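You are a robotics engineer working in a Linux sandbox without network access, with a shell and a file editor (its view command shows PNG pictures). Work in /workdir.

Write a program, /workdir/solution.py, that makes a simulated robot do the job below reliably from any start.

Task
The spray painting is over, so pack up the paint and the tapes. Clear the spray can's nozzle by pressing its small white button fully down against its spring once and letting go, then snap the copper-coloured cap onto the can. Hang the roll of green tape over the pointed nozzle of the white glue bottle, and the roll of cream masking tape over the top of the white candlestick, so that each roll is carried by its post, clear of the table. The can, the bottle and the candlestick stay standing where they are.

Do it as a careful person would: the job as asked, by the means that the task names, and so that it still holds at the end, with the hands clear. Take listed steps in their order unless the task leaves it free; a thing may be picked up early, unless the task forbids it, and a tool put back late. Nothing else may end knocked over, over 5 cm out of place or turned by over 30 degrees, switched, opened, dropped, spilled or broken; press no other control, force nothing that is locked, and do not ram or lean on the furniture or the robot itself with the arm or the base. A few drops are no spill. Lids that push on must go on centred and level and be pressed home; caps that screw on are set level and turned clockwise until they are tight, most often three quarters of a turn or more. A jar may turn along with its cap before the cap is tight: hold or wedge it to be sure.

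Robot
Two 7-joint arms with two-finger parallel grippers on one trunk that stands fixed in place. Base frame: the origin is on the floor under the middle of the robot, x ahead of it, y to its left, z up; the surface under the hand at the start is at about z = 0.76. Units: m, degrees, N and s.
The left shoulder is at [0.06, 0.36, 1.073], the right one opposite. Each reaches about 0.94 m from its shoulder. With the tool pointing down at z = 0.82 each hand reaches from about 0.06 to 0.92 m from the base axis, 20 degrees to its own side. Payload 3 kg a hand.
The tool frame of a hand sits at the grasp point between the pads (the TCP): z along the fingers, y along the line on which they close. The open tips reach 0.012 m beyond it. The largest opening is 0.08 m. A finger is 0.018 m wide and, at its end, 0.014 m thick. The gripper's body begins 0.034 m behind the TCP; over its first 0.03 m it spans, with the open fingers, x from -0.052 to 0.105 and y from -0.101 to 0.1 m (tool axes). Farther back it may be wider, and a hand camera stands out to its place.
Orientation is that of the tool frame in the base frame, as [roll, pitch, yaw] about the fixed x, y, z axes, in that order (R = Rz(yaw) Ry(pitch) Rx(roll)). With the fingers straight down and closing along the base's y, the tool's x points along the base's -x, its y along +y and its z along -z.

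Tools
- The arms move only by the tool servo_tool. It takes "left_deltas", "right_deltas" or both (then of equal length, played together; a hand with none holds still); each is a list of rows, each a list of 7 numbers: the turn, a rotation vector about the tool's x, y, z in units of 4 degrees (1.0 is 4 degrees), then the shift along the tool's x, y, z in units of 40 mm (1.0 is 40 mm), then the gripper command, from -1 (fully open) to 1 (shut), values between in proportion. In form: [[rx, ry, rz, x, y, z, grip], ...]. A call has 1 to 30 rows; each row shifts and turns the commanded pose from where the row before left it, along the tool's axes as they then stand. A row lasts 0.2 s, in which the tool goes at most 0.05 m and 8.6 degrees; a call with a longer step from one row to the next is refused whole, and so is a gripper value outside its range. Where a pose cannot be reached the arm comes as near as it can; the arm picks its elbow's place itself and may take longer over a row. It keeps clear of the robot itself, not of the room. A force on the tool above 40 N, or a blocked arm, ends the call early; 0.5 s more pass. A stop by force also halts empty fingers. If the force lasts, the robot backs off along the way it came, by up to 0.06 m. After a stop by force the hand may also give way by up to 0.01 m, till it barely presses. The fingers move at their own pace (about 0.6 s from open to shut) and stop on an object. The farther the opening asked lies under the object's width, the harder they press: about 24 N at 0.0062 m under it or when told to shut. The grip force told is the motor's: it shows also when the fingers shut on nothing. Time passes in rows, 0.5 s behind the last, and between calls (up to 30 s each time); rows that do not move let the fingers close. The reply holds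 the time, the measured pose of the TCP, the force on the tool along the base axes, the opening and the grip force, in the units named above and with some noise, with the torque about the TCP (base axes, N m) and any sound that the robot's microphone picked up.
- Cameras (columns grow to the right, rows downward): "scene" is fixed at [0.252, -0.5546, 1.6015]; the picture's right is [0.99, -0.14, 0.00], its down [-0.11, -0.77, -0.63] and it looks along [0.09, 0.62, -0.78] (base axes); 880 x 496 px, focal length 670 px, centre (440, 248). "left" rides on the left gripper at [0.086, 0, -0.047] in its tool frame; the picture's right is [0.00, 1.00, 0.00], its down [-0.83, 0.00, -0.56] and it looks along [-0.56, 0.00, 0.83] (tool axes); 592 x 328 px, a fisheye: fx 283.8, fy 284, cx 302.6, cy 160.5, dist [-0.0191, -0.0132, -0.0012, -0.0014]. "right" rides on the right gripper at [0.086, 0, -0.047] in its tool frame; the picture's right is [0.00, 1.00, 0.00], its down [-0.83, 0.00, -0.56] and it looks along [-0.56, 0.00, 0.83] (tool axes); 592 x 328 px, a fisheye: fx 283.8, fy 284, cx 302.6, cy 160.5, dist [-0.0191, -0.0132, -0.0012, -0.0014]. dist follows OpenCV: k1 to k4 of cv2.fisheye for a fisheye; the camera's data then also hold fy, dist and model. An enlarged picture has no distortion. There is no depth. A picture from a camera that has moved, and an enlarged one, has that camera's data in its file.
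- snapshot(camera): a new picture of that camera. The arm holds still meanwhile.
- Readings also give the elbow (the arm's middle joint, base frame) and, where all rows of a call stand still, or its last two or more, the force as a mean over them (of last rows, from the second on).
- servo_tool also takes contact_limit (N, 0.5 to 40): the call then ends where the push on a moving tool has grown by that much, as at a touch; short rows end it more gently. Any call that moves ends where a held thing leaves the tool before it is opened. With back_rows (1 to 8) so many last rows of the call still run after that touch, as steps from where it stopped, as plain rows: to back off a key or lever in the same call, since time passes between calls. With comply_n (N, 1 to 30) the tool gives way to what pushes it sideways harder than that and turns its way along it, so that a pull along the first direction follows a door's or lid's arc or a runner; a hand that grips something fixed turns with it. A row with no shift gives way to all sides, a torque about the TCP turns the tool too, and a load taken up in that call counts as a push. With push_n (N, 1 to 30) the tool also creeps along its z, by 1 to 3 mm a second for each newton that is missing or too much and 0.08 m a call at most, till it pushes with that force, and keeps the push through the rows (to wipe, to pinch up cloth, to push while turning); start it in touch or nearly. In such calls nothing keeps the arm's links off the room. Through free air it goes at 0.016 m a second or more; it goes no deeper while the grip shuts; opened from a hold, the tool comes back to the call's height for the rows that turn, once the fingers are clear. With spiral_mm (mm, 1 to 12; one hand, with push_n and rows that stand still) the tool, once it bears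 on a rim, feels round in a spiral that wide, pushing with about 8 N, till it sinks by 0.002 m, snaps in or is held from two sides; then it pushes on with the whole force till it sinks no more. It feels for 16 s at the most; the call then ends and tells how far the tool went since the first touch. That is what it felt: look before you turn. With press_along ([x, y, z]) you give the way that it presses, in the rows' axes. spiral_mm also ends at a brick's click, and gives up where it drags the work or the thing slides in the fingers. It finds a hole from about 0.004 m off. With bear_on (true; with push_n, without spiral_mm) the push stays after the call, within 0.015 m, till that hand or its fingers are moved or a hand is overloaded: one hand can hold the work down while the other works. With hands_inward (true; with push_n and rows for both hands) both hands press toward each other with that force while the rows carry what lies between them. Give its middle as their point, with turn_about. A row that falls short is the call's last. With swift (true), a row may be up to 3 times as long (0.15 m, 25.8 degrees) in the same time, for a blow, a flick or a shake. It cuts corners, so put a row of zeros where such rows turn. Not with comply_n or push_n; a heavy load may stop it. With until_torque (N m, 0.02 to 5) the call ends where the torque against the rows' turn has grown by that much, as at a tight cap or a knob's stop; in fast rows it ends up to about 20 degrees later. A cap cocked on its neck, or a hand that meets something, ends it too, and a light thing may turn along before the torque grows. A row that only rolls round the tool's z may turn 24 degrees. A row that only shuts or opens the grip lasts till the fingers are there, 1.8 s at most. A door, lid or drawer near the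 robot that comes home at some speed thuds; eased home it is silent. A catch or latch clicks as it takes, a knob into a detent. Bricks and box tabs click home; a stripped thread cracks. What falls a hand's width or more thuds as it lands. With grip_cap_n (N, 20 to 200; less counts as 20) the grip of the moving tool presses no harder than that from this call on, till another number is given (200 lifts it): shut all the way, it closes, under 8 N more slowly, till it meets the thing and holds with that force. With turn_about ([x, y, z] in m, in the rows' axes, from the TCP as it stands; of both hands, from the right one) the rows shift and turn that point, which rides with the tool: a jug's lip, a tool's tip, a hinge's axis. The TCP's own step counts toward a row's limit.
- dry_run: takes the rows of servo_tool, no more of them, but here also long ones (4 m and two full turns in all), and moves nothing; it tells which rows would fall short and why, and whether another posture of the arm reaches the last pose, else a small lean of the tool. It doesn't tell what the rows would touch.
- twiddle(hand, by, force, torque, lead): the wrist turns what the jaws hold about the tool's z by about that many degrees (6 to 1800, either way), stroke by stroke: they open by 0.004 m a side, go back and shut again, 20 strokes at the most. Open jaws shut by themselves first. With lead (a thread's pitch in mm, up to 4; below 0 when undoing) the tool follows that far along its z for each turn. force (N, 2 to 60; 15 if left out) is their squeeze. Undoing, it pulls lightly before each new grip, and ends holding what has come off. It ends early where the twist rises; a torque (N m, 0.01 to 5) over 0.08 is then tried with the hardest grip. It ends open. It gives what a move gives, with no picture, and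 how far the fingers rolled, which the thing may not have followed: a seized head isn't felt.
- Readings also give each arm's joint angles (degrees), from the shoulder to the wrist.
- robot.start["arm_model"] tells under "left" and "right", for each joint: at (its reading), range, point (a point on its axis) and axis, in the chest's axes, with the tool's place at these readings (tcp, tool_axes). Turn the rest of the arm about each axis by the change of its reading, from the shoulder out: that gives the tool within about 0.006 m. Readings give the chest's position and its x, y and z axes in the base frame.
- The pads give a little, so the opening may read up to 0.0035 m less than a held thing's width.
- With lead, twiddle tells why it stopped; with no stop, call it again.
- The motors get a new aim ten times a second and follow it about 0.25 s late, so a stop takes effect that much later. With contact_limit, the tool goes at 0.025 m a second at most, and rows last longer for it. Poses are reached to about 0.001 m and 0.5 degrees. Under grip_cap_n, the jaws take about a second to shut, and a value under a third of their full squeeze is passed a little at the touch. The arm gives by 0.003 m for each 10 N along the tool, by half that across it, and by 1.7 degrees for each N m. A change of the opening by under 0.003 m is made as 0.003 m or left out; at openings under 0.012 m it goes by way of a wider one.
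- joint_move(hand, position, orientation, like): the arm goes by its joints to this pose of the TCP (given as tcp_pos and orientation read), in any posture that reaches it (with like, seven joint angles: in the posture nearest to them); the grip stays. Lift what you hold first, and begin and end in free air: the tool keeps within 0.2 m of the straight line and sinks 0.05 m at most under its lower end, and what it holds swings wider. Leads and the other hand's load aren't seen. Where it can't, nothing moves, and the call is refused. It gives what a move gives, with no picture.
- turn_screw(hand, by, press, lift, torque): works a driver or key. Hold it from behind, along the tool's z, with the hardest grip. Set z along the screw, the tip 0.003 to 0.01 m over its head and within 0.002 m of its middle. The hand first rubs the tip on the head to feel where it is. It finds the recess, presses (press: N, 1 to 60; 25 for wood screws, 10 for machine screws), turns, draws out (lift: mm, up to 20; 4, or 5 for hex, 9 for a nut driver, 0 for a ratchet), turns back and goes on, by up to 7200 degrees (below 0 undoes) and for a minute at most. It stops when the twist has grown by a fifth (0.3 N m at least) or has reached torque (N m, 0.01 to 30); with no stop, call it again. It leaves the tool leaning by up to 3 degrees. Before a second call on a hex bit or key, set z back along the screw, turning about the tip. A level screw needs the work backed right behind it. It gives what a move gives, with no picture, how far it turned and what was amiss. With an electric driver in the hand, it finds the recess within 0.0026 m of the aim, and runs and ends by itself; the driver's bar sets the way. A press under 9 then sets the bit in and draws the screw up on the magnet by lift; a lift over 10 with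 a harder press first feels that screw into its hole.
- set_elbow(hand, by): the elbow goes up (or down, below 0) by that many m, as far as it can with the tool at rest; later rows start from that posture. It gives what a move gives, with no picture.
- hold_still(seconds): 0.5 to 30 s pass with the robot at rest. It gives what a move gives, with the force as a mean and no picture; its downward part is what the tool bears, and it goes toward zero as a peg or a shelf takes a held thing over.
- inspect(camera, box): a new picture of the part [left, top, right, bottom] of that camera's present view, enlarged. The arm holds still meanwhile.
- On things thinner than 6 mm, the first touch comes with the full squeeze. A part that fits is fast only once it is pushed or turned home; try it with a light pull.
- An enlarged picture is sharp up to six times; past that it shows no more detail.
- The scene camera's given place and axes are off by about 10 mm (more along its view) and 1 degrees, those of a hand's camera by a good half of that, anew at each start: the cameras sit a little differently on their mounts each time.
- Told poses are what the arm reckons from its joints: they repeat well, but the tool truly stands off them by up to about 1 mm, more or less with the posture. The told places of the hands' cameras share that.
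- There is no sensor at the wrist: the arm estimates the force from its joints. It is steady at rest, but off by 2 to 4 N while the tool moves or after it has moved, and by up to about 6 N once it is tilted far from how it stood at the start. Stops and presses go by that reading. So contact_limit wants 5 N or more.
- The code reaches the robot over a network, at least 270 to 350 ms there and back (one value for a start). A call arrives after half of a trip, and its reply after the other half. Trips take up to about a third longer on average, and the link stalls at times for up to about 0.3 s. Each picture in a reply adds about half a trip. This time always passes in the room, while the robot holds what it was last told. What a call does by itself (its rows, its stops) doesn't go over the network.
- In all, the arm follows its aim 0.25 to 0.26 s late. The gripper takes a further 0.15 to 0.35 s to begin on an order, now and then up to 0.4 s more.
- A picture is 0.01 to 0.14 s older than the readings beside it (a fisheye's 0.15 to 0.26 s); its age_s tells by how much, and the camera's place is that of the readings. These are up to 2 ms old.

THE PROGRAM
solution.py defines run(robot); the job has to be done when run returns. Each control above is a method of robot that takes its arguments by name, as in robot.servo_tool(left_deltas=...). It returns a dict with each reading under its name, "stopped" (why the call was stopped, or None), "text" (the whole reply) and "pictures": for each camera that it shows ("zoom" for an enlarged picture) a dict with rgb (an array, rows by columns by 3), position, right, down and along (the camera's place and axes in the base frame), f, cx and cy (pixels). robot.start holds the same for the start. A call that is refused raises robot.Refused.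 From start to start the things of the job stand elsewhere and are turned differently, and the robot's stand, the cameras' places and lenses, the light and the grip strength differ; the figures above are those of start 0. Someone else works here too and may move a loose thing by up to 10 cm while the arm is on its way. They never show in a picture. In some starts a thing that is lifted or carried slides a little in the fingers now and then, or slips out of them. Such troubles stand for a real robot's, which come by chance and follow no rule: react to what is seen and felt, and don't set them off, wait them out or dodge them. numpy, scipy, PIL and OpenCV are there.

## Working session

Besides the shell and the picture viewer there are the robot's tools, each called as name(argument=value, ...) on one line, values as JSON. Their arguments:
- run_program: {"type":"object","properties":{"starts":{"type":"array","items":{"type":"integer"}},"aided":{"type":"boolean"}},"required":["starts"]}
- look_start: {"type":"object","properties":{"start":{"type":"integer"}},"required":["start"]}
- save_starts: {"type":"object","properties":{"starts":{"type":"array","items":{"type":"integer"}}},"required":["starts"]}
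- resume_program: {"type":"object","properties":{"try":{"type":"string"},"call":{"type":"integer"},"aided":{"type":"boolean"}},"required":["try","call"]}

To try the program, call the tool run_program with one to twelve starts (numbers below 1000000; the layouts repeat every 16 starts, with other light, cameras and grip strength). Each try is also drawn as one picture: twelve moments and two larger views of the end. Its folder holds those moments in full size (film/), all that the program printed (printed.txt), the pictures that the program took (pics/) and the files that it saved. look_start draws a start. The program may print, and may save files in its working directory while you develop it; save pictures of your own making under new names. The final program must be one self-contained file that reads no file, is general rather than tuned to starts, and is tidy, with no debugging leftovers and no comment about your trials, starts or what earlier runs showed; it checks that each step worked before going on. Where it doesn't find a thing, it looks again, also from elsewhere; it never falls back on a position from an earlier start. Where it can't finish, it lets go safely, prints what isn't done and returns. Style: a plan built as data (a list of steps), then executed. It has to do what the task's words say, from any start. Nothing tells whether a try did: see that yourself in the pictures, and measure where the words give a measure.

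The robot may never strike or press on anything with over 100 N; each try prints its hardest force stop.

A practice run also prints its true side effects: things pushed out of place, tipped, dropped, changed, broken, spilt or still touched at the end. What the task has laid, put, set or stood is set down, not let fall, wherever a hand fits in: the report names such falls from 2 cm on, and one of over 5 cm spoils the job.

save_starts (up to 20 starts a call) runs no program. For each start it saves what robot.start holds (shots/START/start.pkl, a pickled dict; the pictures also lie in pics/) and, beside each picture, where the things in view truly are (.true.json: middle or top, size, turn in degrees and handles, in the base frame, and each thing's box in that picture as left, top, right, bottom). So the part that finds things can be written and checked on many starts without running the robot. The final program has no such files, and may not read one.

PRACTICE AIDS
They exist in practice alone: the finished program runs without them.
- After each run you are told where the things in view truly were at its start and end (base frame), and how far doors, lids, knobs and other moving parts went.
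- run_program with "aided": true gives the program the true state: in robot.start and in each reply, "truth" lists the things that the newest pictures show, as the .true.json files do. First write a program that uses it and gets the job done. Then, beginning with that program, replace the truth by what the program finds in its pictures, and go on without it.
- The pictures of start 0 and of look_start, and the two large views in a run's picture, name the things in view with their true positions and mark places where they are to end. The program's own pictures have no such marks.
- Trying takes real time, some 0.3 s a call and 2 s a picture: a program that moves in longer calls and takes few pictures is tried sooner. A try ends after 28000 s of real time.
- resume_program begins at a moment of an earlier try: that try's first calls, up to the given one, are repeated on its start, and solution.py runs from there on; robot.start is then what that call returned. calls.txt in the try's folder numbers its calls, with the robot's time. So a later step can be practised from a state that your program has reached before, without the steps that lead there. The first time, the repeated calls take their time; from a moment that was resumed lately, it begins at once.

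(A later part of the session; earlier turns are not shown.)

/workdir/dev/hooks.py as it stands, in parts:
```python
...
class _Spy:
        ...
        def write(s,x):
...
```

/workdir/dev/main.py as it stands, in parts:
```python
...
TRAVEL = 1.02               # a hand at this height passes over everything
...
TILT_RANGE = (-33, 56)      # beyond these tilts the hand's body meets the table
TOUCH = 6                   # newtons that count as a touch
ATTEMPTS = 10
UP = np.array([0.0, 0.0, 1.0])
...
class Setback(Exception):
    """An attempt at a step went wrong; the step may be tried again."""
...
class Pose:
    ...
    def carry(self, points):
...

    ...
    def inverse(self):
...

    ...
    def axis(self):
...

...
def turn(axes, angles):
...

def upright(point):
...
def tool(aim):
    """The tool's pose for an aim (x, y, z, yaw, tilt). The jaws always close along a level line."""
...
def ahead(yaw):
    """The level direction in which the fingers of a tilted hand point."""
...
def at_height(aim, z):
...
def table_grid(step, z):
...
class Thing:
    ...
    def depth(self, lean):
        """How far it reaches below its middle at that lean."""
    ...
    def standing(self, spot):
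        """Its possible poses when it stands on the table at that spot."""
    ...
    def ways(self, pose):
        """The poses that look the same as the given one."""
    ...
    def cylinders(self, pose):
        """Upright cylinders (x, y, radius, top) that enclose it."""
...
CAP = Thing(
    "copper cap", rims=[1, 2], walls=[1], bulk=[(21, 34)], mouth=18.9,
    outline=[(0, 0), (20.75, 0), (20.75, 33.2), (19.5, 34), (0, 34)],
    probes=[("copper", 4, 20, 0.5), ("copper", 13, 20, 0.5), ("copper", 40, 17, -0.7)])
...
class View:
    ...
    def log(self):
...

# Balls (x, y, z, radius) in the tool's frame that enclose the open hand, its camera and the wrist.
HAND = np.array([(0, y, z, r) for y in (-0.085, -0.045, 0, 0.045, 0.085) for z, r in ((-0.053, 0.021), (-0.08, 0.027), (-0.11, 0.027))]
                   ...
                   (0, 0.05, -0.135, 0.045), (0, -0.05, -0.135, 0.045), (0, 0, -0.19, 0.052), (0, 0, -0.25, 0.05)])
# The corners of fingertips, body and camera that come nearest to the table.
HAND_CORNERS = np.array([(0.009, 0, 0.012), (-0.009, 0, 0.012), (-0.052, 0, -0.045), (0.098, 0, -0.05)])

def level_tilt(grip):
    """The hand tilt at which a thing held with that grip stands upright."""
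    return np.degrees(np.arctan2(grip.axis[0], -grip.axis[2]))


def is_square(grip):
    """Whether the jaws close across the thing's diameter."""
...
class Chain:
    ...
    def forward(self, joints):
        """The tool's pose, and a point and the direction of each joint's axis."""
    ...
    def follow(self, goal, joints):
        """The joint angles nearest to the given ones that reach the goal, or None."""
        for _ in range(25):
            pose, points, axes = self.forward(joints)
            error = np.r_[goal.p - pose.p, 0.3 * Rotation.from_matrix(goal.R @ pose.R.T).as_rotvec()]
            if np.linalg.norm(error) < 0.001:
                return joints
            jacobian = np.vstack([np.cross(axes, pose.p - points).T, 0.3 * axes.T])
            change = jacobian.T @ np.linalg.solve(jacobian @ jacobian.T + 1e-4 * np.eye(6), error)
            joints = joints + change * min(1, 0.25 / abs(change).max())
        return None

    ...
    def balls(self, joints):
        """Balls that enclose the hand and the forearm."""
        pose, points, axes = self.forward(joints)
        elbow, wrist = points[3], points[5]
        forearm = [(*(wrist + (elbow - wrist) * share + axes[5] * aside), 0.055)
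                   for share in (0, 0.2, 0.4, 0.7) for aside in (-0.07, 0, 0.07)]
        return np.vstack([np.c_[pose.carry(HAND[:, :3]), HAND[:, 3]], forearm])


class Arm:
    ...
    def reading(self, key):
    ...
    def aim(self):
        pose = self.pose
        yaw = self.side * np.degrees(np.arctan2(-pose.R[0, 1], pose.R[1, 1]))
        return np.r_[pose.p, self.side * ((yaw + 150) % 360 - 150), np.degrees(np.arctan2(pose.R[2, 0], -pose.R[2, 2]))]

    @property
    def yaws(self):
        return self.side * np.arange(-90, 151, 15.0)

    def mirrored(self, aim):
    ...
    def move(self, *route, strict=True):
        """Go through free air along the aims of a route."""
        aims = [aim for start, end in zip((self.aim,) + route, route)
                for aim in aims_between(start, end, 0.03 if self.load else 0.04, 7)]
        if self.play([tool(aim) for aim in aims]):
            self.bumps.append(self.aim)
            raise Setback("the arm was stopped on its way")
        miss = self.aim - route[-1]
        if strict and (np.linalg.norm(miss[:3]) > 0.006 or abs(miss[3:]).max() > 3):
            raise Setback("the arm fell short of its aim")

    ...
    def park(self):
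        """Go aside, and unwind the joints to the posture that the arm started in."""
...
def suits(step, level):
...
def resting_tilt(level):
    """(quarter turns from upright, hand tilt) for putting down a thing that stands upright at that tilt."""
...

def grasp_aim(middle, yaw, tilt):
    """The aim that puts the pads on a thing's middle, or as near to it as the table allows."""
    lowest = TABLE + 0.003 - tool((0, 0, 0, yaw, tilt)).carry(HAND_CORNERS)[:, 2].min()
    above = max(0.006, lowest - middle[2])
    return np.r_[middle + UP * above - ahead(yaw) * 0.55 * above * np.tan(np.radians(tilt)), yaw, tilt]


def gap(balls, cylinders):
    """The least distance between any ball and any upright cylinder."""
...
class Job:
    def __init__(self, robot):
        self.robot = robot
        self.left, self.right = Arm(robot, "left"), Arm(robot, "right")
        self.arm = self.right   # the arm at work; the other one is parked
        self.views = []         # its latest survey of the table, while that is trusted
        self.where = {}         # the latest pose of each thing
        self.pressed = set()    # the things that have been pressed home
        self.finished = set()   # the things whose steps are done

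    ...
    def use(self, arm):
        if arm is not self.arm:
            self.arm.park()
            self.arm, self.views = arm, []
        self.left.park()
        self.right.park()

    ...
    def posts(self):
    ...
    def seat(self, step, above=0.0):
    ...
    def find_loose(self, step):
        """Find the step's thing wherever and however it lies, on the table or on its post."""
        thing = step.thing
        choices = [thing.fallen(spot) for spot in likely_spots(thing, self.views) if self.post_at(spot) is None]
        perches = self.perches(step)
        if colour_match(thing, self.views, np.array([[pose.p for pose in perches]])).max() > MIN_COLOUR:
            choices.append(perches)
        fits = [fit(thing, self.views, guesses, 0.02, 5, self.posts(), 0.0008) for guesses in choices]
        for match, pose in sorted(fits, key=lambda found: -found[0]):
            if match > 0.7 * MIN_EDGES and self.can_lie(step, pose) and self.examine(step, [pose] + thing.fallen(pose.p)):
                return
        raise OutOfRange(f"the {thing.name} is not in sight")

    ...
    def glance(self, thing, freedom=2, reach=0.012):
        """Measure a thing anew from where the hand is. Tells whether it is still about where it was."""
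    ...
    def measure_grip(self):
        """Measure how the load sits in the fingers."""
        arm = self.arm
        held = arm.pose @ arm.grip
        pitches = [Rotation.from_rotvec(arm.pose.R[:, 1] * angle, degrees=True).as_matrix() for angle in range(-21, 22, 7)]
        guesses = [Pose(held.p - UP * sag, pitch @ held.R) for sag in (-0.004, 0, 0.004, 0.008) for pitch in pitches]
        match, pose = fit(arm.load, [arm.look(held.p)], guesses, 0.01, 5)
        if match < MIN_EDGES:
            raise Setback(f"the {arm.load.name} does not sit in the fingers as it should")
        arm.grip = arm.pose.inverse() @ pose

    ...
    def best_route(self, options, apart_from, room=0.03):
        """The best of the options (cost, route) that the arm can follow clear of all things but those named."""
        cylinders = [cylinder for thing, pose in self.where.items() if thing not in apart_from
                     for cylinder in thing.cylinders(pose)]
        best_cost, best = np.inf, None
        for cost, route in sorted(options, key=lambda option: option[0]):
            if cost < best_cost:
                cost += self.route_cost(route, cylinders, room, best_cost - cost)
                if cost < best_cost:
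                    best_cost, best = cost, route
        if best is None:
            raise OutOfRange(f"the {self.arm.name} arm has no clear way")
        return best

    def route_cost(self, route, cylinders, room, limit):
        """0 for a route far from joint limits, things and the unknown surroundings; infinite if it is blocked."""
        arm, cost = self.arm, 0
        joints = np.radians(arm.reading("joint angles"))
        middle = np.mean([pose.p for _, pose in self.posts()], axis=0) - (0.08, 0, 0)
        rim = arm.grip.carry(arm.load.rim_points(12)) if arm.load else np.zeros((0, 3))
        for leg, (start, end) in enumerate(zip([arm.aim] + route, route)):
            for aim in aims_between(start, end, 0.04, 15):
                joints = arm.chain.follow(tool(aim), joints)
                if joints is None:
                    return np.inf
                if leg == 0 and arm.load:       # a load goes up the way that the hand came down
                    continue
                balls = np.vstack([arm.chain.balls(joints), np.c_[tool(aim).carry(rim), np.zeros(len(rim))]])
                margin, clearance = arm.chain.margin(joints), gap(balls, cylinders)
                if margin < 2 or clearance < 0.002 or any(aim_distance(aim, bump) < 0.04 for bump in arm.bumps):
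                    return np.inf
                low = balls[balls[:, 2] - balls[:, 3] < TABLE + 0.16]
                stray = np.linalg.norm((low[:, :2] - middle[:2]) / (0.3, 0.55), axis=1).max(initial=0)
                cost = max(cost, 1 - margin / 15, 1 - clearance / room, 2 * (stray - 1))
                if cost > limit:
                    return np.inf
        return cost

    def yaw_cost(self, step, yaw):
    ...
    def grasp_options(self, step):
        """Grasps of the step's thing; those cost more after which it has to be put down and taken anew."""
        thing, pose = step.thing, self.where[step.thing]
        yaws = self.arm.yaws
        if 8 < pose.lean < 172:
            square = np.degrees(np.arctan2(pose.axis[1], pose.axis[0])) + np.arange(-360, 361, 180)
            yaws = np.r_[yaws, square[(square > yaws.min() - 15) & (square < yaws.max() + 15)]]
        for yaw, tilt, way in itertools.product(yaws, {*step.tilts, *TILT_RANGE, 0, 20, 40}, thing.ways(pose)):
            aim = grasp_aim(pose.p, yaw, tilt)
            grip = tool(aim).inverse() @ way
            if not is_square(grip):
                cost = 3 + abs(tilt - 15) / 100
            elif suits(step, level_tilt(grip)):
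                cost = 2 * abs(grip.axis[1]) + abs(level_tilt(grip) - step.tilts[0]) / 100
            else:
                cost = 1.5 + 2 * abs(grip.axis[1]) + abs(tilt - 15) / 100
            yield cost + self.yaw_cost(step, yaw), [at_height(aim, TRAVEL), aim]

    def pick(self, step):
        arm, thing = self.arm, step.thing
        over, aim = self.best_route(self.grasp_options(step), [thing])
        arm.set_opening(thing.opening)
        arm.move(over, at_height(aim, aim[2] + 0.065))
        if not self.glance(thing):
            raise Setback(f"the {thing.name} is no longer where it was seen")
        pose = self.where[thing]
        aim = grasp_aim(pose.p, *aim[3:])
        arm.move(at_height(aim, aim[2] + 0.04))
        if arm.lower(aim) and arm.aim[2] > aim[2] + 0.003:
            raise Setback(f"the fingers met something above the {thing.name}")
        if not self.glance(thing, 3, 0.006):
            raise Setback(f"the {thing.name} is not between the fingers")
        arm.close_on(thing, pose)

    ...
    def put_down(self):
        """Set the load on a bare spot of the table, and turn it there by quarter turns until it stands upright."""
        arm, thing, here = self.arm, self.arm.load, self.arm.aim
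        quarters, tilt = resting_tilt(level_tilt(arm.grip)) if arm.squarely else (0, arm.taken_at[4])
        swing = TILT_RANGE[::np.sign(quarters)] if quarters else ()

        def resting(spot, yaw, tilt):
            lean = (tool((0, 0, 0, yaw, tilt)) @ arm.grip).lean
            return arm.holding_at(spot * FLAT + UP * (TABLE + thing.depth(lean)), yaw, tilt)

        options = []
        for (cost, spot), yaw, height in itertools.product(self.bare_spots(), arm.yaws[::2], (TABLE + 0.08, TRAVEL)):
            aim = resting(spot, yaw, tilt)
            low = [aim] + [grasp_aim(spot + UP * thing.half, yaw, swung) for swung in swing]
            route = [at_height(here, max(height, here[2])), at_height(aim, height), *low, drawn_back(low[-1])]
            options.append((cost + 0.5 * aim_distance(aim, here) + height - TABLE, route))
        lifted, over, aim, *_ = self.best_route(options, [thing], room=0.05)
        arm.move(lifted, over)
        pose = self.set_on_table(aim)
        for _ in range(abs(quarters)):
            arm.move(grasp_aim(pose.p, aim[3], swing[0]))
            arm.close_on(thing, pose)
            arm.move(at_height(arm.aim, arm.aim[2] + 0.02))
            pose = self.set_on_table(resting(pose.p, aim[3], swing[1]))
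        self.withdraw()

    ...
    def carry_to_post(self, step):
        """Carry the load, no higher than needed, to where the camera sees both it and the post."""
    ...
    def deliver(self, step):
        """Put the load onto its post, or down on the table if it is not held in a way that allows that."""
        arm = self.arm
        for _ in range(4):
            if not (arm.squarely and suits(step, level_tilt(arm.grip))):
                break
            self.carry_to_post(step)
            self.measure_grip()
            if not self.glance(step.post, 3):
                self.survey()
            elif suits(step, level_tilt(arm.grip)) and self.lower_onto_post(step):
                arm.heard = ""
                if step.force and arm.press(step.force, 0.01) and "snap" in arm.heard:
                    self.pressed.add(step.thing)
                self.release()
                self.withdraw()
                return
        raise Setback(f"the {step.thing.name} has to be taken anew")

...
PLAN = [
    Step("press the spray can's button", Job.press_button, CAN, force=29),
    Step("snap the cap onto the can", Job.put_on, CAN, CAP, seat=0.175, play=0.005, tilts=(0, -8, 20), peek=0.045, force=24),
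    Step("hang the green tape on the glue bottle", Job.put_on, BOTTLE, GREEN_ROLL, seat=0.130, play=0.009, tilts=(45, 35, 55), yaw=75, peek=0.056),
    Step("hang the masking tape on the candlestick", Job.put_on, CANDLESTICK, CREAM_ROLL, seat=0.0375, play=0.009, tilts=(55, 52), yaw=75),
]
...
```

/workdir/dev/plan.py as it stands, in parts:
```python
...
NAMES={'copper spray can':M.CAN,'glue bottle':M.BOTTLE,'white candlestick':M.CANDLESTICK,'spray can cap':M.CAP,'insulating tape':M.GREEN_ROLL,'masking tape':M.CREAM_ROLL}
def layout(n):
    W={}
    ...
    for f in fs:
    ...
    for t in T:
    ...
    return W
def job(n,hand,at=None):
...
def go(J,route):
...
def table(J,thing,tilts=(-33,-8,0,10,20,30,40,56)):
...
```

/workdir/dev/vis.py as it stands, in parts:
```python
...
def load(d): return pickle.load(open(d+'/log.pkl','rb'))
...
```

View /workdir/dev/s.png

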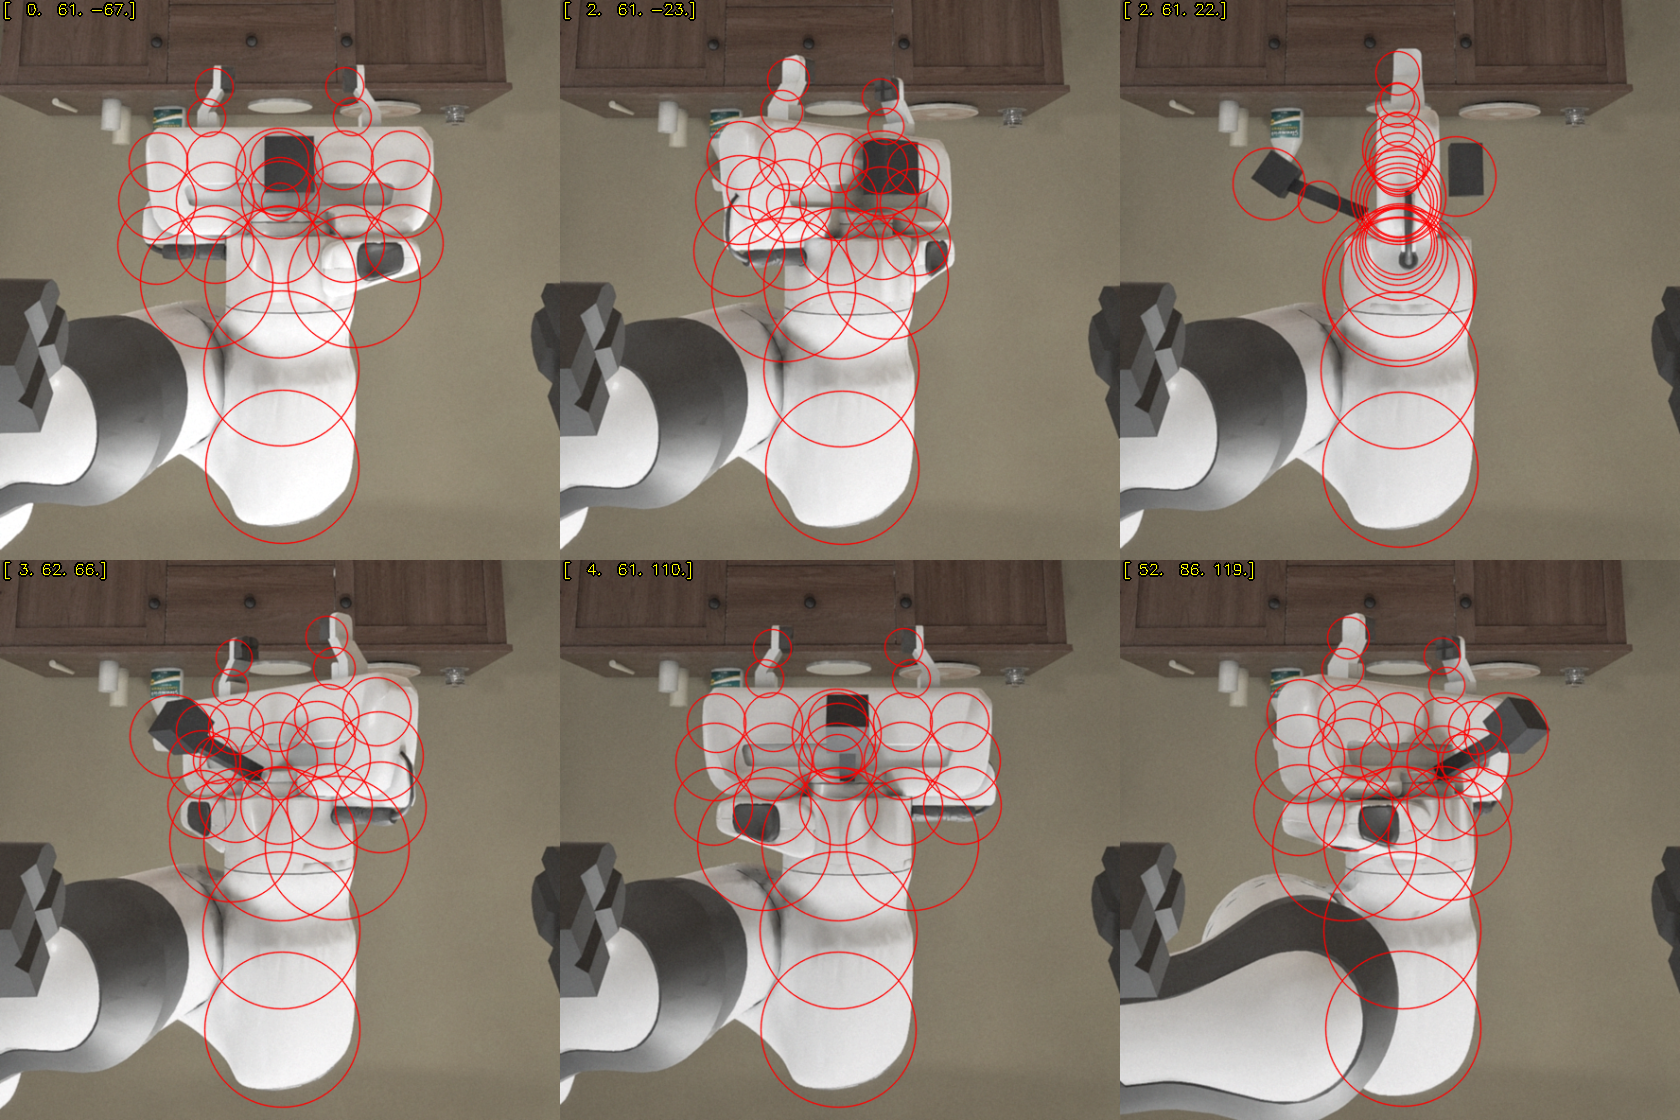

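```bash
cd /workdir; python3 - <<'E'
s=open('dev/main.py').read()
def rep(a,b,n=1):
    global s
    assert s.count(a)>=1,(a,)
    if n==1: assert s.count(a)==1,(a,s.count(a))
    s=s.replace(a,b)
def block(start,end,new):
    global s
    i=s.index(start); j=s.index(end,i)
    s=s[:i]+new+s[j:]
block("# Balls (x, y, z, radius) in","# The corners of",'''# Balls (x, y, z, radius) in mm in the tool's frame that enclose one half of the open hand.
HALF_HAND = ([(0, 46, 1, 13), (0, 51, -22, 14)]                                             # finger
             + [(0, y, z, 23) for y in (12, 36, 60, 82) for z in (-56, -79, -102)]          # body
             + [(0, 90, -47, 14), (-41, 8, -50, 15), (-41, 8, -69, 15)]                     # its corner, its back
             + [(88, 0, -64, 23), (60, 0, -77, 12), (38, 0, -87, 12)]                       # camera
             + [(0, 0, z, 51) for z in (-135, -170, -210, -250)] + [(0, 56, -130, 28), (0, 80, -124, 22)])  # wrist
HAND = np.unique(np.vstack([HALF_HAND, np.multiply(HALF_HAND, (1, -1, 1, 1))]), axis=0) / 1000
''')
rep('''        pose, points, axes = self.forward(joints)
        elbow, wrist''','''        pose, points, axes = self.forward(joints)
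        elbow, wrist''')
rep("return np.vstack([np.c_[pose.carry(HAND[:, :3]), HAND[:, 3]], forearm])","return np.vstack([hand_balls(pose), forearm])")
rep('''def level_tilt(grip):''','''def hand_balls(pose):
    return np.c_[pose.carry(HAND[:, :3]), HAND[:, 3]]


def level_tilt(grip):''')
rep('''            if cost < best_cost:
                cost += self.route_cost(route, cylinders, room, best_cost - cost)
                if cost < best_cost:
                    best_cost, best = cost, route
''','''            if cost >= best_cost:
                break
            cost += self.route_cost(route, cylinders, room, best_cost - cost)
            if cost < best_cost:
                best_cost, best = cost, route
''')
rep('''        arm, cost = self.arm, 0
        joints = np.radians(arm.reading("joint angles"))
''','''        arm, cost = self.arm, 0
        if gap(hand_balls(tool(route[-1])), cylinders) < max(0.002, room * (1 - limit)):
            return np.inf
        joints = np.radians(arm.reading("joint angles"))
''')
rep('''def grasp_aim(middle, yaw, tilt):
    """The aim that puts the pads on a thing's middle, or as near to it as the table allows."""''','''def grasp_aim(middle, yaw, tilt, aside=0.0):
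    """The aim that puts the pads on a thing's middle, as nearly as the table allows, or aside along their line."""''')
rep('''    return np.r_[middle + UP * above - ahead(yaw) * 0.55 * above * np.tan(np.radians(tilt)), yaw, tilt]''','''    short = 0.55 * above * np.tan(np.radians(tilt))
    return np.r_[middle + UP * above - ahead(yaw) * short + ahead(yaw + 90) * aside, yaw, tilt]''')
rep('''        for yaw, tilt, way in itertools.product(yaws, {*step.tilts, *TILT_RANGE, 0, 20, 40}, thing.ways(pose)):
            aim = grasp_aim(pose.p, yaw, tilt)
''','''        tilts = {*step.tilts, *TILT_RANGE, *range(-20, 50, 10)}
        slack = max(thing.opening / 2 - thing.radius - 0.004, 0)
        for yaw, tilt, aside, way in itertools.product(yaws, tilts, {0, slack, -slack}, thing.ways(pose)):
            aim = grasp_aim(pose.p, yaw, tilt, aside)
''')
rep("yield cost + self.yaw_cost(step, yaw), [at_height(aim, TRAVEL), aim]","yield cost + 25 * abs(aside) + self.yaw_cost(step, yaw), [at_height(aim, TRAVEL), aim]")
rep('''        arm.move(over, at_height(aim, aim[2] + 0.065))
        if not self.glance(thing):
            raise Setback(f"the {thing.name} is no longer where it was seen")
        pose = self.where[thing]
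        aim = grasp_aim(pose.p, *aim[3:])
''','''        arm.move(over, at_height(aim, aim[2] + 0.065))
        expected = self.where[thing]
        if not self.glance(thing):
            self.doubts.append(expected.p)
            raise Setback(f"the {thing.name} is no longer where it was seen")
        pose = self.where[thing]
        aim = aim + np.r_[pose.p - expected.p, 0, 0]
''')
rep('''        self.pressed = set() ''','''        self.doubts = []        # places where a thing seemed to be but was not
        self.pressed = set() ''')
rep('''        for match, pose in sorted(fits, key=lambda found: -found[0]):''','''        fits.sort(key=lambda found: 0.2 * sum(np.linalg.norm(found[1].p - p) < 0.03 for p in self.doubts) - found[0])
        for match, pose in fits:''')
rep('''        arm = self.arm
        for _ in range(4):
''','''        arm = self.arm
        arm.heard = ""
        for _ in range(4):
''')
rep('''                arm.heard = ""
                if step.force''','''                if step.force''')
rep('''            raise Setback("the arm fell short of its aim")''','''            self.bumps.append(route[-1])
            raise Setback("the arm fell short of its aim")''')
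open('dev/main.py','w').write(s)
E
cat > dev/cover.py <<'E'
import sys; sys.path.insert(0,'dev')
from plan import *
from multiprocessing import Pool
def best(J,opts,apart,room=0.03):
    opts=list(opts)
    try: r=J.best_route(opts,apart,room)
    except M.Setback: return None,None
    cyl=[c for t,p in J.where.items() if t not in apart for c in t.cylinders(p)]
    return r,([c for c,x in opts if x is r][0],J.route_cost(r,cyl,room,9))
def case(k):
    rng=np.random.default_rng(k); n=k%16; out=[]; W=layout(n); step=M.PLAN[int(sys.argv[1])]; th=step.thing
    while True:
        base=W[th].p if rng.random()<0.7 else W[step.post].p
        p=base+np.r_[rng.normal(0,0.06,2),0]
        if p[0]>W[M.CAP].p[0]-0.07 and p[0]>0.22 and M.gap(np.array([[p[0],p[1],0.76,th.radius+0.003]]),[c for t,q in W.items() if t is not th for c in t.cylinders(q)])>0: break
    lean=rng.choice([0,90,180]) if th.mouth else 0; pose=M.Pose(p*M.FLAT+M.UP*(M.TABLE+th.depth(lean)),M.turn('ZY',(rng.uniform(0,360),lean)))
    t0=time.time()
    for h in ('right','left'):
        J=job(n,h,M.PARK); J.where[th]=pose
        r,c=best(J,J.grasp_options(step),[th]); out.append(None if r is None else (round(r[-1][3]),round(r[-1][4]),round(c[0],1),round(c[1],1)))
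    d=min(np.linalg.norm((p-W[t].p)[:2]) for t in M.POSTS)
    return k,n,np.round(p[:2]*1000),lean,round(d*1000),out,time.time()-t0
if __name__=='__main__':
    R=Pool(2).map(case,range(int(sys.argv[2])))
    for r in R:
        if all(o is None for o in r[5]): print(*r)
    print('none',sum(all(o is None for o in r[5]) for r in R),'right none',sum(r[5][0] is None for r in R),'left none',sum(r[5][1] is None for r in R),'askew',sum(min([o[2] for o in r[5] if o],default=0)>=3 for r in R),'t',np.mean([r[6] for r in R]),max(r[6] for r in R))
E
time python3 dev/cover.py 1 96
```

```text
multiprocessing.pool.RemoteTraceback: 
"""
Traceback (most recent call last):
  File "/workdir/dev/cover.py", line 15, in case
    if p[0]>W[M.CAP].p[0]-0.07 and p[0]>0.22 and M.gap(np.array([[p[0],p[1],0.76,th.radius+0.003]]),[c for t,q in W.items() if t is not th for c in t.cylinders(q)])>0: break
            ~^^^^^^^
KeyError: Thing(name='copper cap', outline=[(0, 0), (20.75, 0), (20.75, 33.2), (19.5, 34), (0, 34)], rims=[1, 2], walls=[1], probes=[('copper', 4, 20, 0.5), ('copper', 13, 20, 0.5), ('copper', 40, 17, -0.7)], bulk=[(21, 34)], facets=0, mouth=18.9)
"""

The above exception was the direct cause of the following exception:

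Traceback (most recent call last):
  File "/workdir/dev/cover.py", line 24, in <module>
    R=Pool(2).map(case,range(int(sys.argv[2])))
KeyError: Thing(name='copper cap', outline=[(0, 0), (20.75, 0), (20.75, 33.2), (19.5, 34), (0, 34)], rims=[1, 2], walls=[1], probes=[('copper', 4, 20, 0.5), ('copper', 13, 20, 0.5), ('copper', 40, 17, -0.7)], bulk=[(21, 34)], facets=0, mouth=18.9)

real	0m16.205s
user	0m17.256s
sys	0m8.984s
```

```bash
cd /workdir; python3 - <<'E'
import sys; sys.path.insert(0,'dev')
import plan, pickle, glob, numpy as np
M=plan.M
out={}
for n in range(16):
    W=plan.layout(n)
    if M.CAP not in W:
        for d in glob.glob(f'runs/00[67]_start{n}'):
            for e in pickle.load(open(d+'/log.pkl','rb')):
                for t in e['truth']:
                    if t['name']=='spray can cap' and M.CAP not in W and t['centre'][2]<0.78: W[M.CAP]=M.CAP.standing(np.array(t['centre']))[0]
    out[n]={t.name:p.p for t,p in W.items()}; print(n,len(W),[np.round(W[t].p[:2]*1000) for t in (M.CAP,M.CAN) if t in W])
pickle.dump(out,open('dev/layouts.pkl','wb'))
E
```

```text
0 6 [array([300., -10.]), array([442., -65.])]
1 6 [array([350., -10.]), array([484., -32.])]
2 6 [array([350., -60.]), array([487., -54.])]
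3 6 [array([300.,  40.]), array([409.,  42.])]
4 6 [array([400., -10.]), array([544., -22.])]
5 6 [array([300., -10.]), array([432., -87.])]
6 6 [array([350.,  40.]), array([457., -52.])]
7 6 [array([350., -60.]), array([ 460., -159.])]
8 6 [array([350.,  40.]), array([452.,  45.])]
9 6 [array([350.,  40.]), array([439.,  17.])]
10 6 [array([400., -10.]), array([548., -72.])]
11 6 [array([300., -10.]), array([380.,  -1.])]
12 6 [array([350., -60.]), array([ 481., -135.])]
13 6 [array([300., -10.]), array([434., -92.])]
14 5 [array([ 413., -117.])]
15 5 [array([459.,   2.])]
```

```bash
cd /workdir; python3 - <<'E'
import pickle,numpy as np,glob,re
o=pickle.load(open('dev/layouts.pkl','rb'))
for n in (14,15): print(n,{k:np.round(v[:2]*1000) for k,v in o[n].items()})
print(glob.glob('runs/*_start14'))
for e in pickle.load(open('runs/008_start14/log.pkl','rb')):
    c=[t['centre'] for t in e['truth'] if t['name']=='spray can cap']
    if c: print(c); o[14]['copper cap']=np.array(c[0]); break
# the cap lies at a fixed offset from the table's clutter in every layout; layout 15 is filled in by analogy for this offline test only
o[15]['copper cap']=np.array([0.35,0.04,0.777])
pickle.dump(o,open('dev/layouts.pkl','wb'))
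s=open('dev/plan.py').read()
i=s.index('def layout'); j=s.index('def job')
s=s[:i]+'''LAY=pickle.load(open('dev/layouts.pkl','rb'))
def layout(n): return {t:t.standing(LAY[n][t.name])[0] for t in M.POSTS+M.LOOSE}
'''+s[j:]
open('dev/plan.py','w').write(s)
E
export OMP_NUM_THREADS=1 OPENBLAS_NUM_THREADS=1; time python3 dev/cover.py 1 128
```

```text
14 {'spray can': array([ 413., -117.]), 'green tape': array([ 344., -295.]), 'glue bottle': array([ 524., -294.]), 'masking tape': array([307., 162.]), 'candlestick': array([520., 100.])}
15 {'spray can': array([459.,   2.]), 'green tape': array([ 388., -192.]), 'glue bottle': array([ 545., -168.]), 'masking tape': array([376., 268.]), 'candlestick': array([535., 194.])}
['runs/008_start14']
[[0.35, -0.01, 0.777]]
56 8 [475. -40.] 180 86 [None, None] 0.15050816535949707
73 9 [469. -41.] 0 65 [None, None] 0.1147775650024414
120 8 [455. -17.] 0 62 [None, None] 0.11526632308959961
none 3 right none 7 left none 7 askew 5 t 0.2802947834134102 1.2564682960510254
real	0m18.763s
user	0m34.667s
sys	0m0.214s
```

```bash
cd /workdir; python3 - <<'E'
s=open('dev/main.py').read()
a='''        over, aim = self.best_route(self.grasp_options(step), [thing])
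'''
assert a in s
s=s.replace(a,"        arm.park()\n"+a)
open('dev/main.py','w').write(s)
E
cat > dev/cover2.py <<'E'
import sys; sys.path.insert(0,'dev')
from plan import *
from multiprocessing import Pool
class Got(Exception): pass
def probe(J,fn):
    orig=J.best_route
    def spy(opts,apart,room=0.03):
        opts=list(opts); r=orig(opts,apart,room)
        cyl=[c for t,p in J.where.items() if t not in apart for c in t.cylinders(p)]
        raise Got(r,round([c for c,x in opts if x is r][0],1),round(J.route_cost(r,cyl,room,9),1))
    J.best_route=spy
    try: fn()
    except Got as g: return g.args
    except M.Setback: return None
    finally: J.best_route=orig
def bare(J,thing,W):
    g=M.table_grid(0.04,M.TABLE).reshape(-1,3); mid=np.mean([p.p for _,p in J.posts()],axis=0)
    d=np.min([np.linalg.norm((g-p.p)[:,:2],axis=1) for p in J.where.values()],axis=0)
    ok=(g[:,0]<mid[0])&(abs(g[:,1]-mid[1])<0.32)&(g[:,0]>W[M.CAP].p[0]-0.02)&(d>0.075)
    return sorted([(0.6+2*max(0.12-dd,0),p) for p,dd in zip(g[ok],d[ok])],key=lambda s:s[0])[:24]
def case(k):
    rng=np.random.default_rng(k); n=k%16; out=[]; W=layout(n); si=int(sys.argv[1]); step=M.PLAN[si]; th=step.thing
    while True:
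        base=W[th].p if rng.random()<0.8 or k<16 else W[step.post].p
        p=base+np.r_[rng.normal(0,0.06,2),0]*(k>=16)
        if k<16 or p[0]>W[M.CAP].p[0]-0.07 and p[0]>0.22 and M.gap(np.array([[p[0],p[1],0.76,th.radius+0.003]]),[c for t,q in W.items() if t is not th for c in t.cylinders(q)])>0: break
    lean=rng.choice([0,90,180] if th.mouth else [0,0,0,0,90])*(k>=16); pose=M.Pose(p*M.FLAT+M.UP*(M.TABLE+th.depth(lean)),M.turn('ZY',(rng.uniform(0,360),lean)))
    t0=time.time()
    for h in ('right','left')[::-1 if si==3 else 1]:
        J=job(n,h,M.PARK); J.where[th]=pose; a=J.arm; a.parked=True
        for s in M.PLAN[1:si]: J.where[s.thing]=M.upright(J.seat(s))
        g=probe(J,lambda:J.pick(step))
        if g is None: out.append((h,None)); continue
        r=g[0]; go(J,r)
        grip=min((a.pose.inverse()@w for w in th.ways(pose)),key=lambda g:abs(M.level_tilt(g)-11.5))
        a.load,a.grip,a.taken_at,a.squarely=th,M.Pose(grip.p*(1,0,1),grip.R),a.aim,M.is_square(grip)
        J.bare_spots=lambda:bare(J,th,W)
        direct=a.squarely and M.suits(step,M.level_tilt(a.grip))
        g2=probe(J,lambda:J.carry_to_post(step)) if direct else None
        kind='post'
        if g2 is None: kind='DOWN' if direct else 'down'; g2=probe(J,J.put_down)
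        out.append((h,round(r[-1][3]),round(r[-1][4]),float(g[1]),float(g[2]),kind,None if g2 is None else (round(g2[0][2][3]),float(g2[1]),float(g2[2]))))
        if g2: break
    return k,n,np.round(p[:2]*1000),lean,out,round(time.time()-t0)
if __name__=='__main__':
    R=Pool(2).map(case,range(int(sys.argv[2])),1)
    for r in R:
        if r[0]<16 and len(sys.argv)>3 or len(r[4])>1 or r[4][0][5]=='DOWN' or r[4][0][6][2]>0.8: print(*r)
    print('fail',sum(r[4][-1][-1] is None for r in R),'of',len(R),'t',np.mean([r[5] for r in R]),max(r[5] for r in R))
E
export OMP_NUM_THREADS=1 OPENBLAS_NUM_THREADS=1; time python3 dev/cover2.py 1 80 v
```

```text
0 0 [300. -10.] 0 [('right', 0, 0, 0.0, 0.0, 'post', (0, 0.0, 0.0))] 0
1 1 [350. -10.] 0 [('right', -45, 10, 0.2, 0.0, 'post', (0, 0.0, 0.0))] 0
2 2 [350. -60.] 0 [('right', 0, 0, 0.0, 0.0, 'post', (0, 0.0, 0.0))] 0
3 3 [300.  40.] 0 [('right', 45, -8, 0.2, 0.0, 'post', (0, 0.0, 0.0))] 0
4 4 [400. -10.] 0 [('right', 0, 0, 0.0, 0.0, 'post', (0, 0.0, 0.0))] 0
5 5 [300. -10.] 0 [('right', 0, 10, 0.1, 0.0, 'post', (0, 0.0, 0.0))] 0
6 6 [350.  40.] 0 [('right', 90, 0, 0.2, 0.0, 'post', (0, 0.0, 0.0))] 0
7 7 [350. -60.] 0 [('right', 15, 0, 0.0, 0.0, 'post', (0, 0.0, 0.0))] 0
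8 8 [350.  40.] 0 [('right', 45, -10, 0.2, 0.1, 'post', (0, 0.0, 0.0))] 0
9 9 [350.  40.] 0 [('right', 30, -10, 0.2, 0.4, 'post', (0, 0.0, 0.0))] 0
10 10 [400. -10.] 0 [('right', 0, 0, 0.0, 0.0, 'post', (0, 0.0, 0.0))] 0
11 11 [300. -10.] 0 [('right', 45, -10, 0.4, 0.6, 'post', (0, 0.0, 0.0))] 0
12 12 [350. -60.] 0 [('right', 0, 0, 0.0, 0.0, 'post', (0, 0.0, 0.0))] 0
13 13 [300. -10.] 0 [('right', 30, 0, 0.1, 0.0, 'post', (0, 0.0, 0.0))] 0
14 14 [350. -10.] 0 [('right', 75, 20, 0.4, 0.0, 'post', (0, 0.0, 0.0))] 1
15 15 [350.  40.] 0 [('right', 15, 0, 0.0, 0.0, 'post', (0, 0.0, 0.0))] 0
16 0 [338.  52.] 90 [('right', 44, 20, 1.9, 0.0, 'down', (-60, 1.1, 0.9))] 2
27 11 [347.  48.] 90 [('right', -25, -33, 2.3, 0.8, 'down', None), ('left', 105, 56, 3.6, 0.6, 'down', (60, 1.0, 0.3))] 3
30 14 [433.  -3.] 180 [('right', 30, 20, 1.6, 0.0, 'down', None), ('left', 30, 20, 1.6, 0.0, 'down', (60, 0.8, 0.9))] 5
43 11 [341. -45.] 0 [('right', None), ('left', 45, -33, 2.1, 0.8, 'down', (-30, 0.9, 0.3))] 1
49 1 [433.   4.] 90 [('right', None), ('left', -15, -33, 3.7, 0.7, 'down', (-30, 1.0, 0.0))] 1
51 3 [281. -26.] 90 [('right', 84, 0, 1.8, 0.3, 'down', (90, 0.8, 0.9))] 2
59 11 [396. 105.] 180 [('right', 30, 10, 1.6, 0.6, 'down', (30, 0.8, 0.9))] 3
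61 13 [321. -44.] 180 [('right', 0, 0, 1.6, 0.0, 'down', None), ('left', 0, 0, 1.6, 0.0, 'down', None)] 4
73 9 [469. -41.] 0 [('right', None), ('left', None)] 0
75 11 [324.  14.] 90 [('right', -24, -33, 2.0, 0.9, 'down', None), ('left', -24, -33, 2.0, 0.9, 'down', None)] 5
fail 3 of 80 t 1.3375 5
real	0m56.459s
user	1m42.398s
sys	0m0.166s
```

```bash
cd /workdir; python3 - <<'E'
import sys; sys.path.insert(0,'dev')
from plan import *
for h in ('right',):
  for spot in ((0.30,-0.10),(0.34,0.08),(0.34,-0.28)):
    J=job(13,h,M.PARK); print(spot,{t.name:np.round(p.p[:2]*1000) for t,p in J.where.items()}); J.where[M.CAP]=M.upright(np.array([*spot,.777])); table(J,M.CAP,(-33,-20,40,56))
E
```

```text
(0.3, -0.1) {'spray can': array([434., -92.]), 'glue bottle': array([ 532., -167.]), 'candlestick': array([482.,  95.]), 'copper cap': array([300., -10.]), 'green tape': array([ 319., -251.]), 'masking tape': array([336., 217.])}
   90   -1 q4   -7 b44|   3 q4    2 b7 |  33 q4    3 b4 |  41 q4    9 b4 
   75   -9 q6   12 b44|   1 q4   20 b7 |  36 q4  -11 b7 |  42 q4  -11 b7 
   60  -20 q6   39 b44| -19 q1   42 b7 |  38 q4  -23 b5 |  43 q4  -23 b5 
   45  -23 q6   42 b7 |  -1 q4   53 b7 |  38 q4  -26 b12|  43 q4  -27 b12
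   30  -32 q6   38 b7 |  -1 q4   45 b4 |  37 q4  -28 b12|  43 q4  -31 b45
   15   -5 q4   39 b4 |  -0 q4   43 b4 |  35 q4  -45 b23|  43 q4  -51 b24
   -0   -1 q4   49 b4 |   2 q4   49 b4 |  32 q4  -51 b23|  41 q4  -51 b24
  -15    3 q4   67 b4 |   5 q4   63 b4 |  27 q4  -37 b23|  35 q4  -41 b24
  -30    8 q4   70 b31|   8 q4   64 b3 |  23 q4  -28 b33|  29 q4  -28 b33
  -45   11 q7   59 b31|  11 q4   54 b40|  17 q4  -23 b38|  22 q4  -23 b39
  -60    4 q7   43 b40|   6 q7   32 b40|  12 q4  -18 b39|  14 q4  -18 b40
  -75   -5 q7   20 b40|  -3 q7   11 b40|   7 q4   -6 b40|   7 q4   -3 b41
  -90  -14 q7    0 b41| -13 q7   -4 b40|   3 q4   12 b41|   1 q4   20 b41
 -105  -24 q7  -12 b39| -23 q7  -11 b38|   1 q4   36 b40|  -3 q4   29 b2 
 -120  -35 q7  -23 b38| -33 q7  -12 b37|  -1 q4   46 b40|  -4 q4   29 b39
 -135  -45 q7  -22 b37| -42 q7    2 b37| -10 q7   36 b40| -27 q5   21 b40
 -150  -55 q7  -15 b33| -50 q7    5 b44| -35 q7   33 b40| -17 q5   22 b40
(0.34, 0.08) {'spray can': array([434., -92.]), 'glue bottle': array([ 532., -167.]), 'candlestick': array([482.,  95.]), 'copper cap': array([300., -10.]), 'green tape': array([ 319., -251.]), 'masking tape': array([336., 217.])}
   90   19 q4   31 b4 |  25 q4   25 b7 |  45 q4   19 b4 |  42 q2    2 b2 
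   75   18 q4   35 b8 |  25 q6   43 b7 |  45 q4    6 b6 |  39 q2    5 b2 
   60   -4 q6   37 b8 |  23 q6    3 b45|  45 q4   -8 b5 |  38 q2  -11 b5 
   45    2 q6   28 b45|  25 q4   40 b46|  45 q4   -7 b8 |  39 q2  -22 b5 
   30   10 q6   51 b31|  18 q7   51 b31|  44 q4   -0 b12|  42 q2  -28 b12
   15   21 q4   40 b41|   7 q7   38 b41|  44 q4  -11 b24|  46 q2  -40 b24
   -0   22 q4   28 b41|  -4 q7   31 b41|  43 q4  -13 b24|  47 q4  -44 b24
  -15   20 q7   25 b40| -14 q7   31 b41|  42 q4  -28 b45|  46 q4  -37 b45
  -30   13 q7   26 b40| -24 q7   35 b40|  41 q4  -21 b45|  45 q4  -55 b45
  -45    5 q7   33 b40| -34 q7   42 b44|  39 q4   -9 b38|  41 q4  -29 b22
  -60   -5 q7    7 b44| -44 q7   19 b44|  35 q4  -13 b21|  36 q4  -51 b22
  -75  -11 q7  -17 b44| -54 q7    7 b44|  31 q4   -0 b22|  29 q4  -37 b22
  -90  -22 q7  -18 b44| -64 q7    6 b44|  27 q4   26 b22|  24 q4    1 b47
 -105  -73 q7  -13 b44| -74 q7    8 b44|  11 q5   25 b37|   8 q5  -12 b47
 -120  -83 q7   -2 b38| -85 q7   16 b38|  -4 q5   34 b37| -22 q5   -2 b47
 -135  -92 q7    7 b37| -96 q7   32 b38| -85 q7   49 b39| -20 q5   49 b40
 -150 -101 q7   -1 b44|-106 q7   17 b44| -72 q7   51 b14| -13 q5   53 b14
(0.34, -0.28) {'spray can': array([434., -92.]), 'glue bottle': array([ 532., -167.]), 'candlestick': array([482.,  95.]), 'copper cap': array([300., -10.]), 'green tape': array([ 319., -251.]), 'masking tape': array([336., 217.])}
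   90   -3 q4   -4 b31|  -3 q4   -4 b31|  13 q4   -6 b31|  20 q4   -7 b31
   75   -8 q4  -10 b31|  -7 q4  -10 b31|  18 q4  -10 b31|  26 q4  -35 b22
   60  -13 q4  -10 b31| -10 q4  -10 b31|  21 q4  -10 b31|  31 q4  -51 b21
   45  -17 q4  -10 b31| -12 q4  -10 b31|  24 q4  -10 b31|  35 q4  -15 b22
   30  -43 q6  -10 b31| -13 q6  -10 b31|  26 q4  -10 b31|  37 q4  -48 b21
   15  -36 q6  -10 b31| -13 q4  -10 b31|  26 q4  -10 b31|  38 q4  -10 b31
   -0  -43 q6  -10 b31| -13 q4  -10 b31|  26 q4  -10 b31|  37 q4  -10 b31
  -15  -17 q4   -8 b31| -12 q4   -7 b31|  24 q4   -5 b31|  34 q4   -4 b31
  -30  -13 q4    1 b31|  -9 q4    1 b31|  21 q4    3 b31|  30 q4    5 b31
  -45   -8 q4    9 b31|  -6 q4    9 b31|  17 q4   11 b31|  25 q4   13 b31
  -60   -2 q4   10 b14|  -3 q4   11 b14|  13 q4   13 b14|  19 q4   14 b14
  -75   -7 q7    2 b14|  -2 q7    3 b14|   7 q4    5 b14|  12 q4    6 b14
  -90  -16 q7   -6 b14| -13 q7   -6 b14|   2 q4   -3 b14|   5 q4   -2 b14
 -105  -28 q7  -10 b14| -24 q7  -10 b14|  -4 q4  -10 b14|  -3 q4   -9 b14
 -120  -33 q7  -10 b14| -64 q7  -10 b14|  -9 q4  -10 b14| -11 q4  -10 b14
 -135  -73 q7  -10 b14| -71 q7  -10 b14| -13 q4  -10 b14| -18 q4  -10 b14
 -150  -78 q7  -10 b14| -76 q7  -10 b14| -16 q4  -10 b14| -23 q4  -10 b14
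```

```bash
cd /workdir; python3 - <<'E'
s=open('dev/main.py').read()
def rep(a,b,n=1):
    global s
    assert s.count(a)>=1,(a,)
    if n==1: assert s.count(a)==1,(a,s.count(a))
    s=s.replace(a,b)
rep('''        yaw = self.side * np.degrees(np.arctan2(-pose.R[0, 1], pose.R[1, 1]))
        return np.r_[pose.p, self.side * ((yaw + 150) % 360 - 150), np.degrees(np.arctan2(pose.R[2, 0], -pose.R[2, 2]))]

    @property
    def yaws(self):
        return self.side * np.arange(-90, 151, 15.0)
''','''        yaw, tilt = np.degrees(np.arctan2([-pose.R[0, 1], pose.R[2, 0]], [pose.R[1, 1], -pose.R[2, 2]]))
        return np.r_[pose.p, (yaw + 150) % 360 - 150, tilt]
''')
rep("TOUCH = 6 ","YAWS = np.arange(-135, 196, 15.0)\nTOUCH = 6 ")
rep("yaws = self.arm.yaws","yaws = YAWS")
rep("square[(square > yaws.min() - 15) & (square < yaws.max() + 15)]","square[(square > YAWS.min()) & (square < YAWS.max())]")
rep("arm.yaws[::2]","YAWS")
rep("arm.yaws","YAWS",0)
rep('''                cost = 1.5 + 2 * abs(grip.axis[1]) + abs(tilt - 15) / 100''','''                cost = 1.5 + 2 * abs(grip.axis[1]) + abs(tilt - 15) / 100 + 0.6 * abs(resting_tilt(level_tilt(grip))[0])''')
rep("cost = 3 + abs(tilt - 15) / 100","cost = 4 + abs(tilt - 15) / 100")
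rep('''        if gap(hand_balls(tool(route[-1])), cylinders) < max(0.002, room * (1 - limit)):
            return np.inf
''','''        if any(gap(hand_balls(tool(aim)), cylinders) < max(0.002, room * (1 - limit)) for aim in route[:0:-1]):
            return np.inf
''')
open('dev/main.py','w').write(s)
p=open('dev/plan.py').read().replace('a.yaws','M.YAWS'); open('dev/plan.py','w').write(p)
E
export OMP_NUM_THREADS=1 OPENBLAS_NUM_THREADS=1; time python3 dev/cover2.py 1 160
```

```text
30 14 [433.  -3.] 180 [('right', 30, 20, 2.8, 0.0, 'down', (165, 1.0, 0.9))] 1
43 11 [341. -45.] 0 [('right', None), ('left', 45, -33, 2.1, 0.8, 'down', (-15, 0.8, 0.4))] 1
73 9 [469. -41.] 0 [('right', None), ('left', None)] 0
110 14 [421. -43.] 180 [('right', 120, 56, 3.4, 0.4, 'down', (165, 0.8, 0.9))] 1
112 0 [356. -45.] 180 [('right', -15, -33, 3.2, 0.0, 'down', (75, 1.1, 0.9))] 2
120 8 [455. -17.] 0 [('right', None), ('left', None)] 0
126 14 [312. -33.] 180 [('right', 90, 20, 2.9, 0.0, 'down', (165, 0.9, 0.9))] 1
129 1 [439. -78.] 180 [('right', None), ('left', None)] 0
fail 3 of 160 t 0.73125 3
real	1m3.225s
user	1m57.259s
sys	0m0.175s
```

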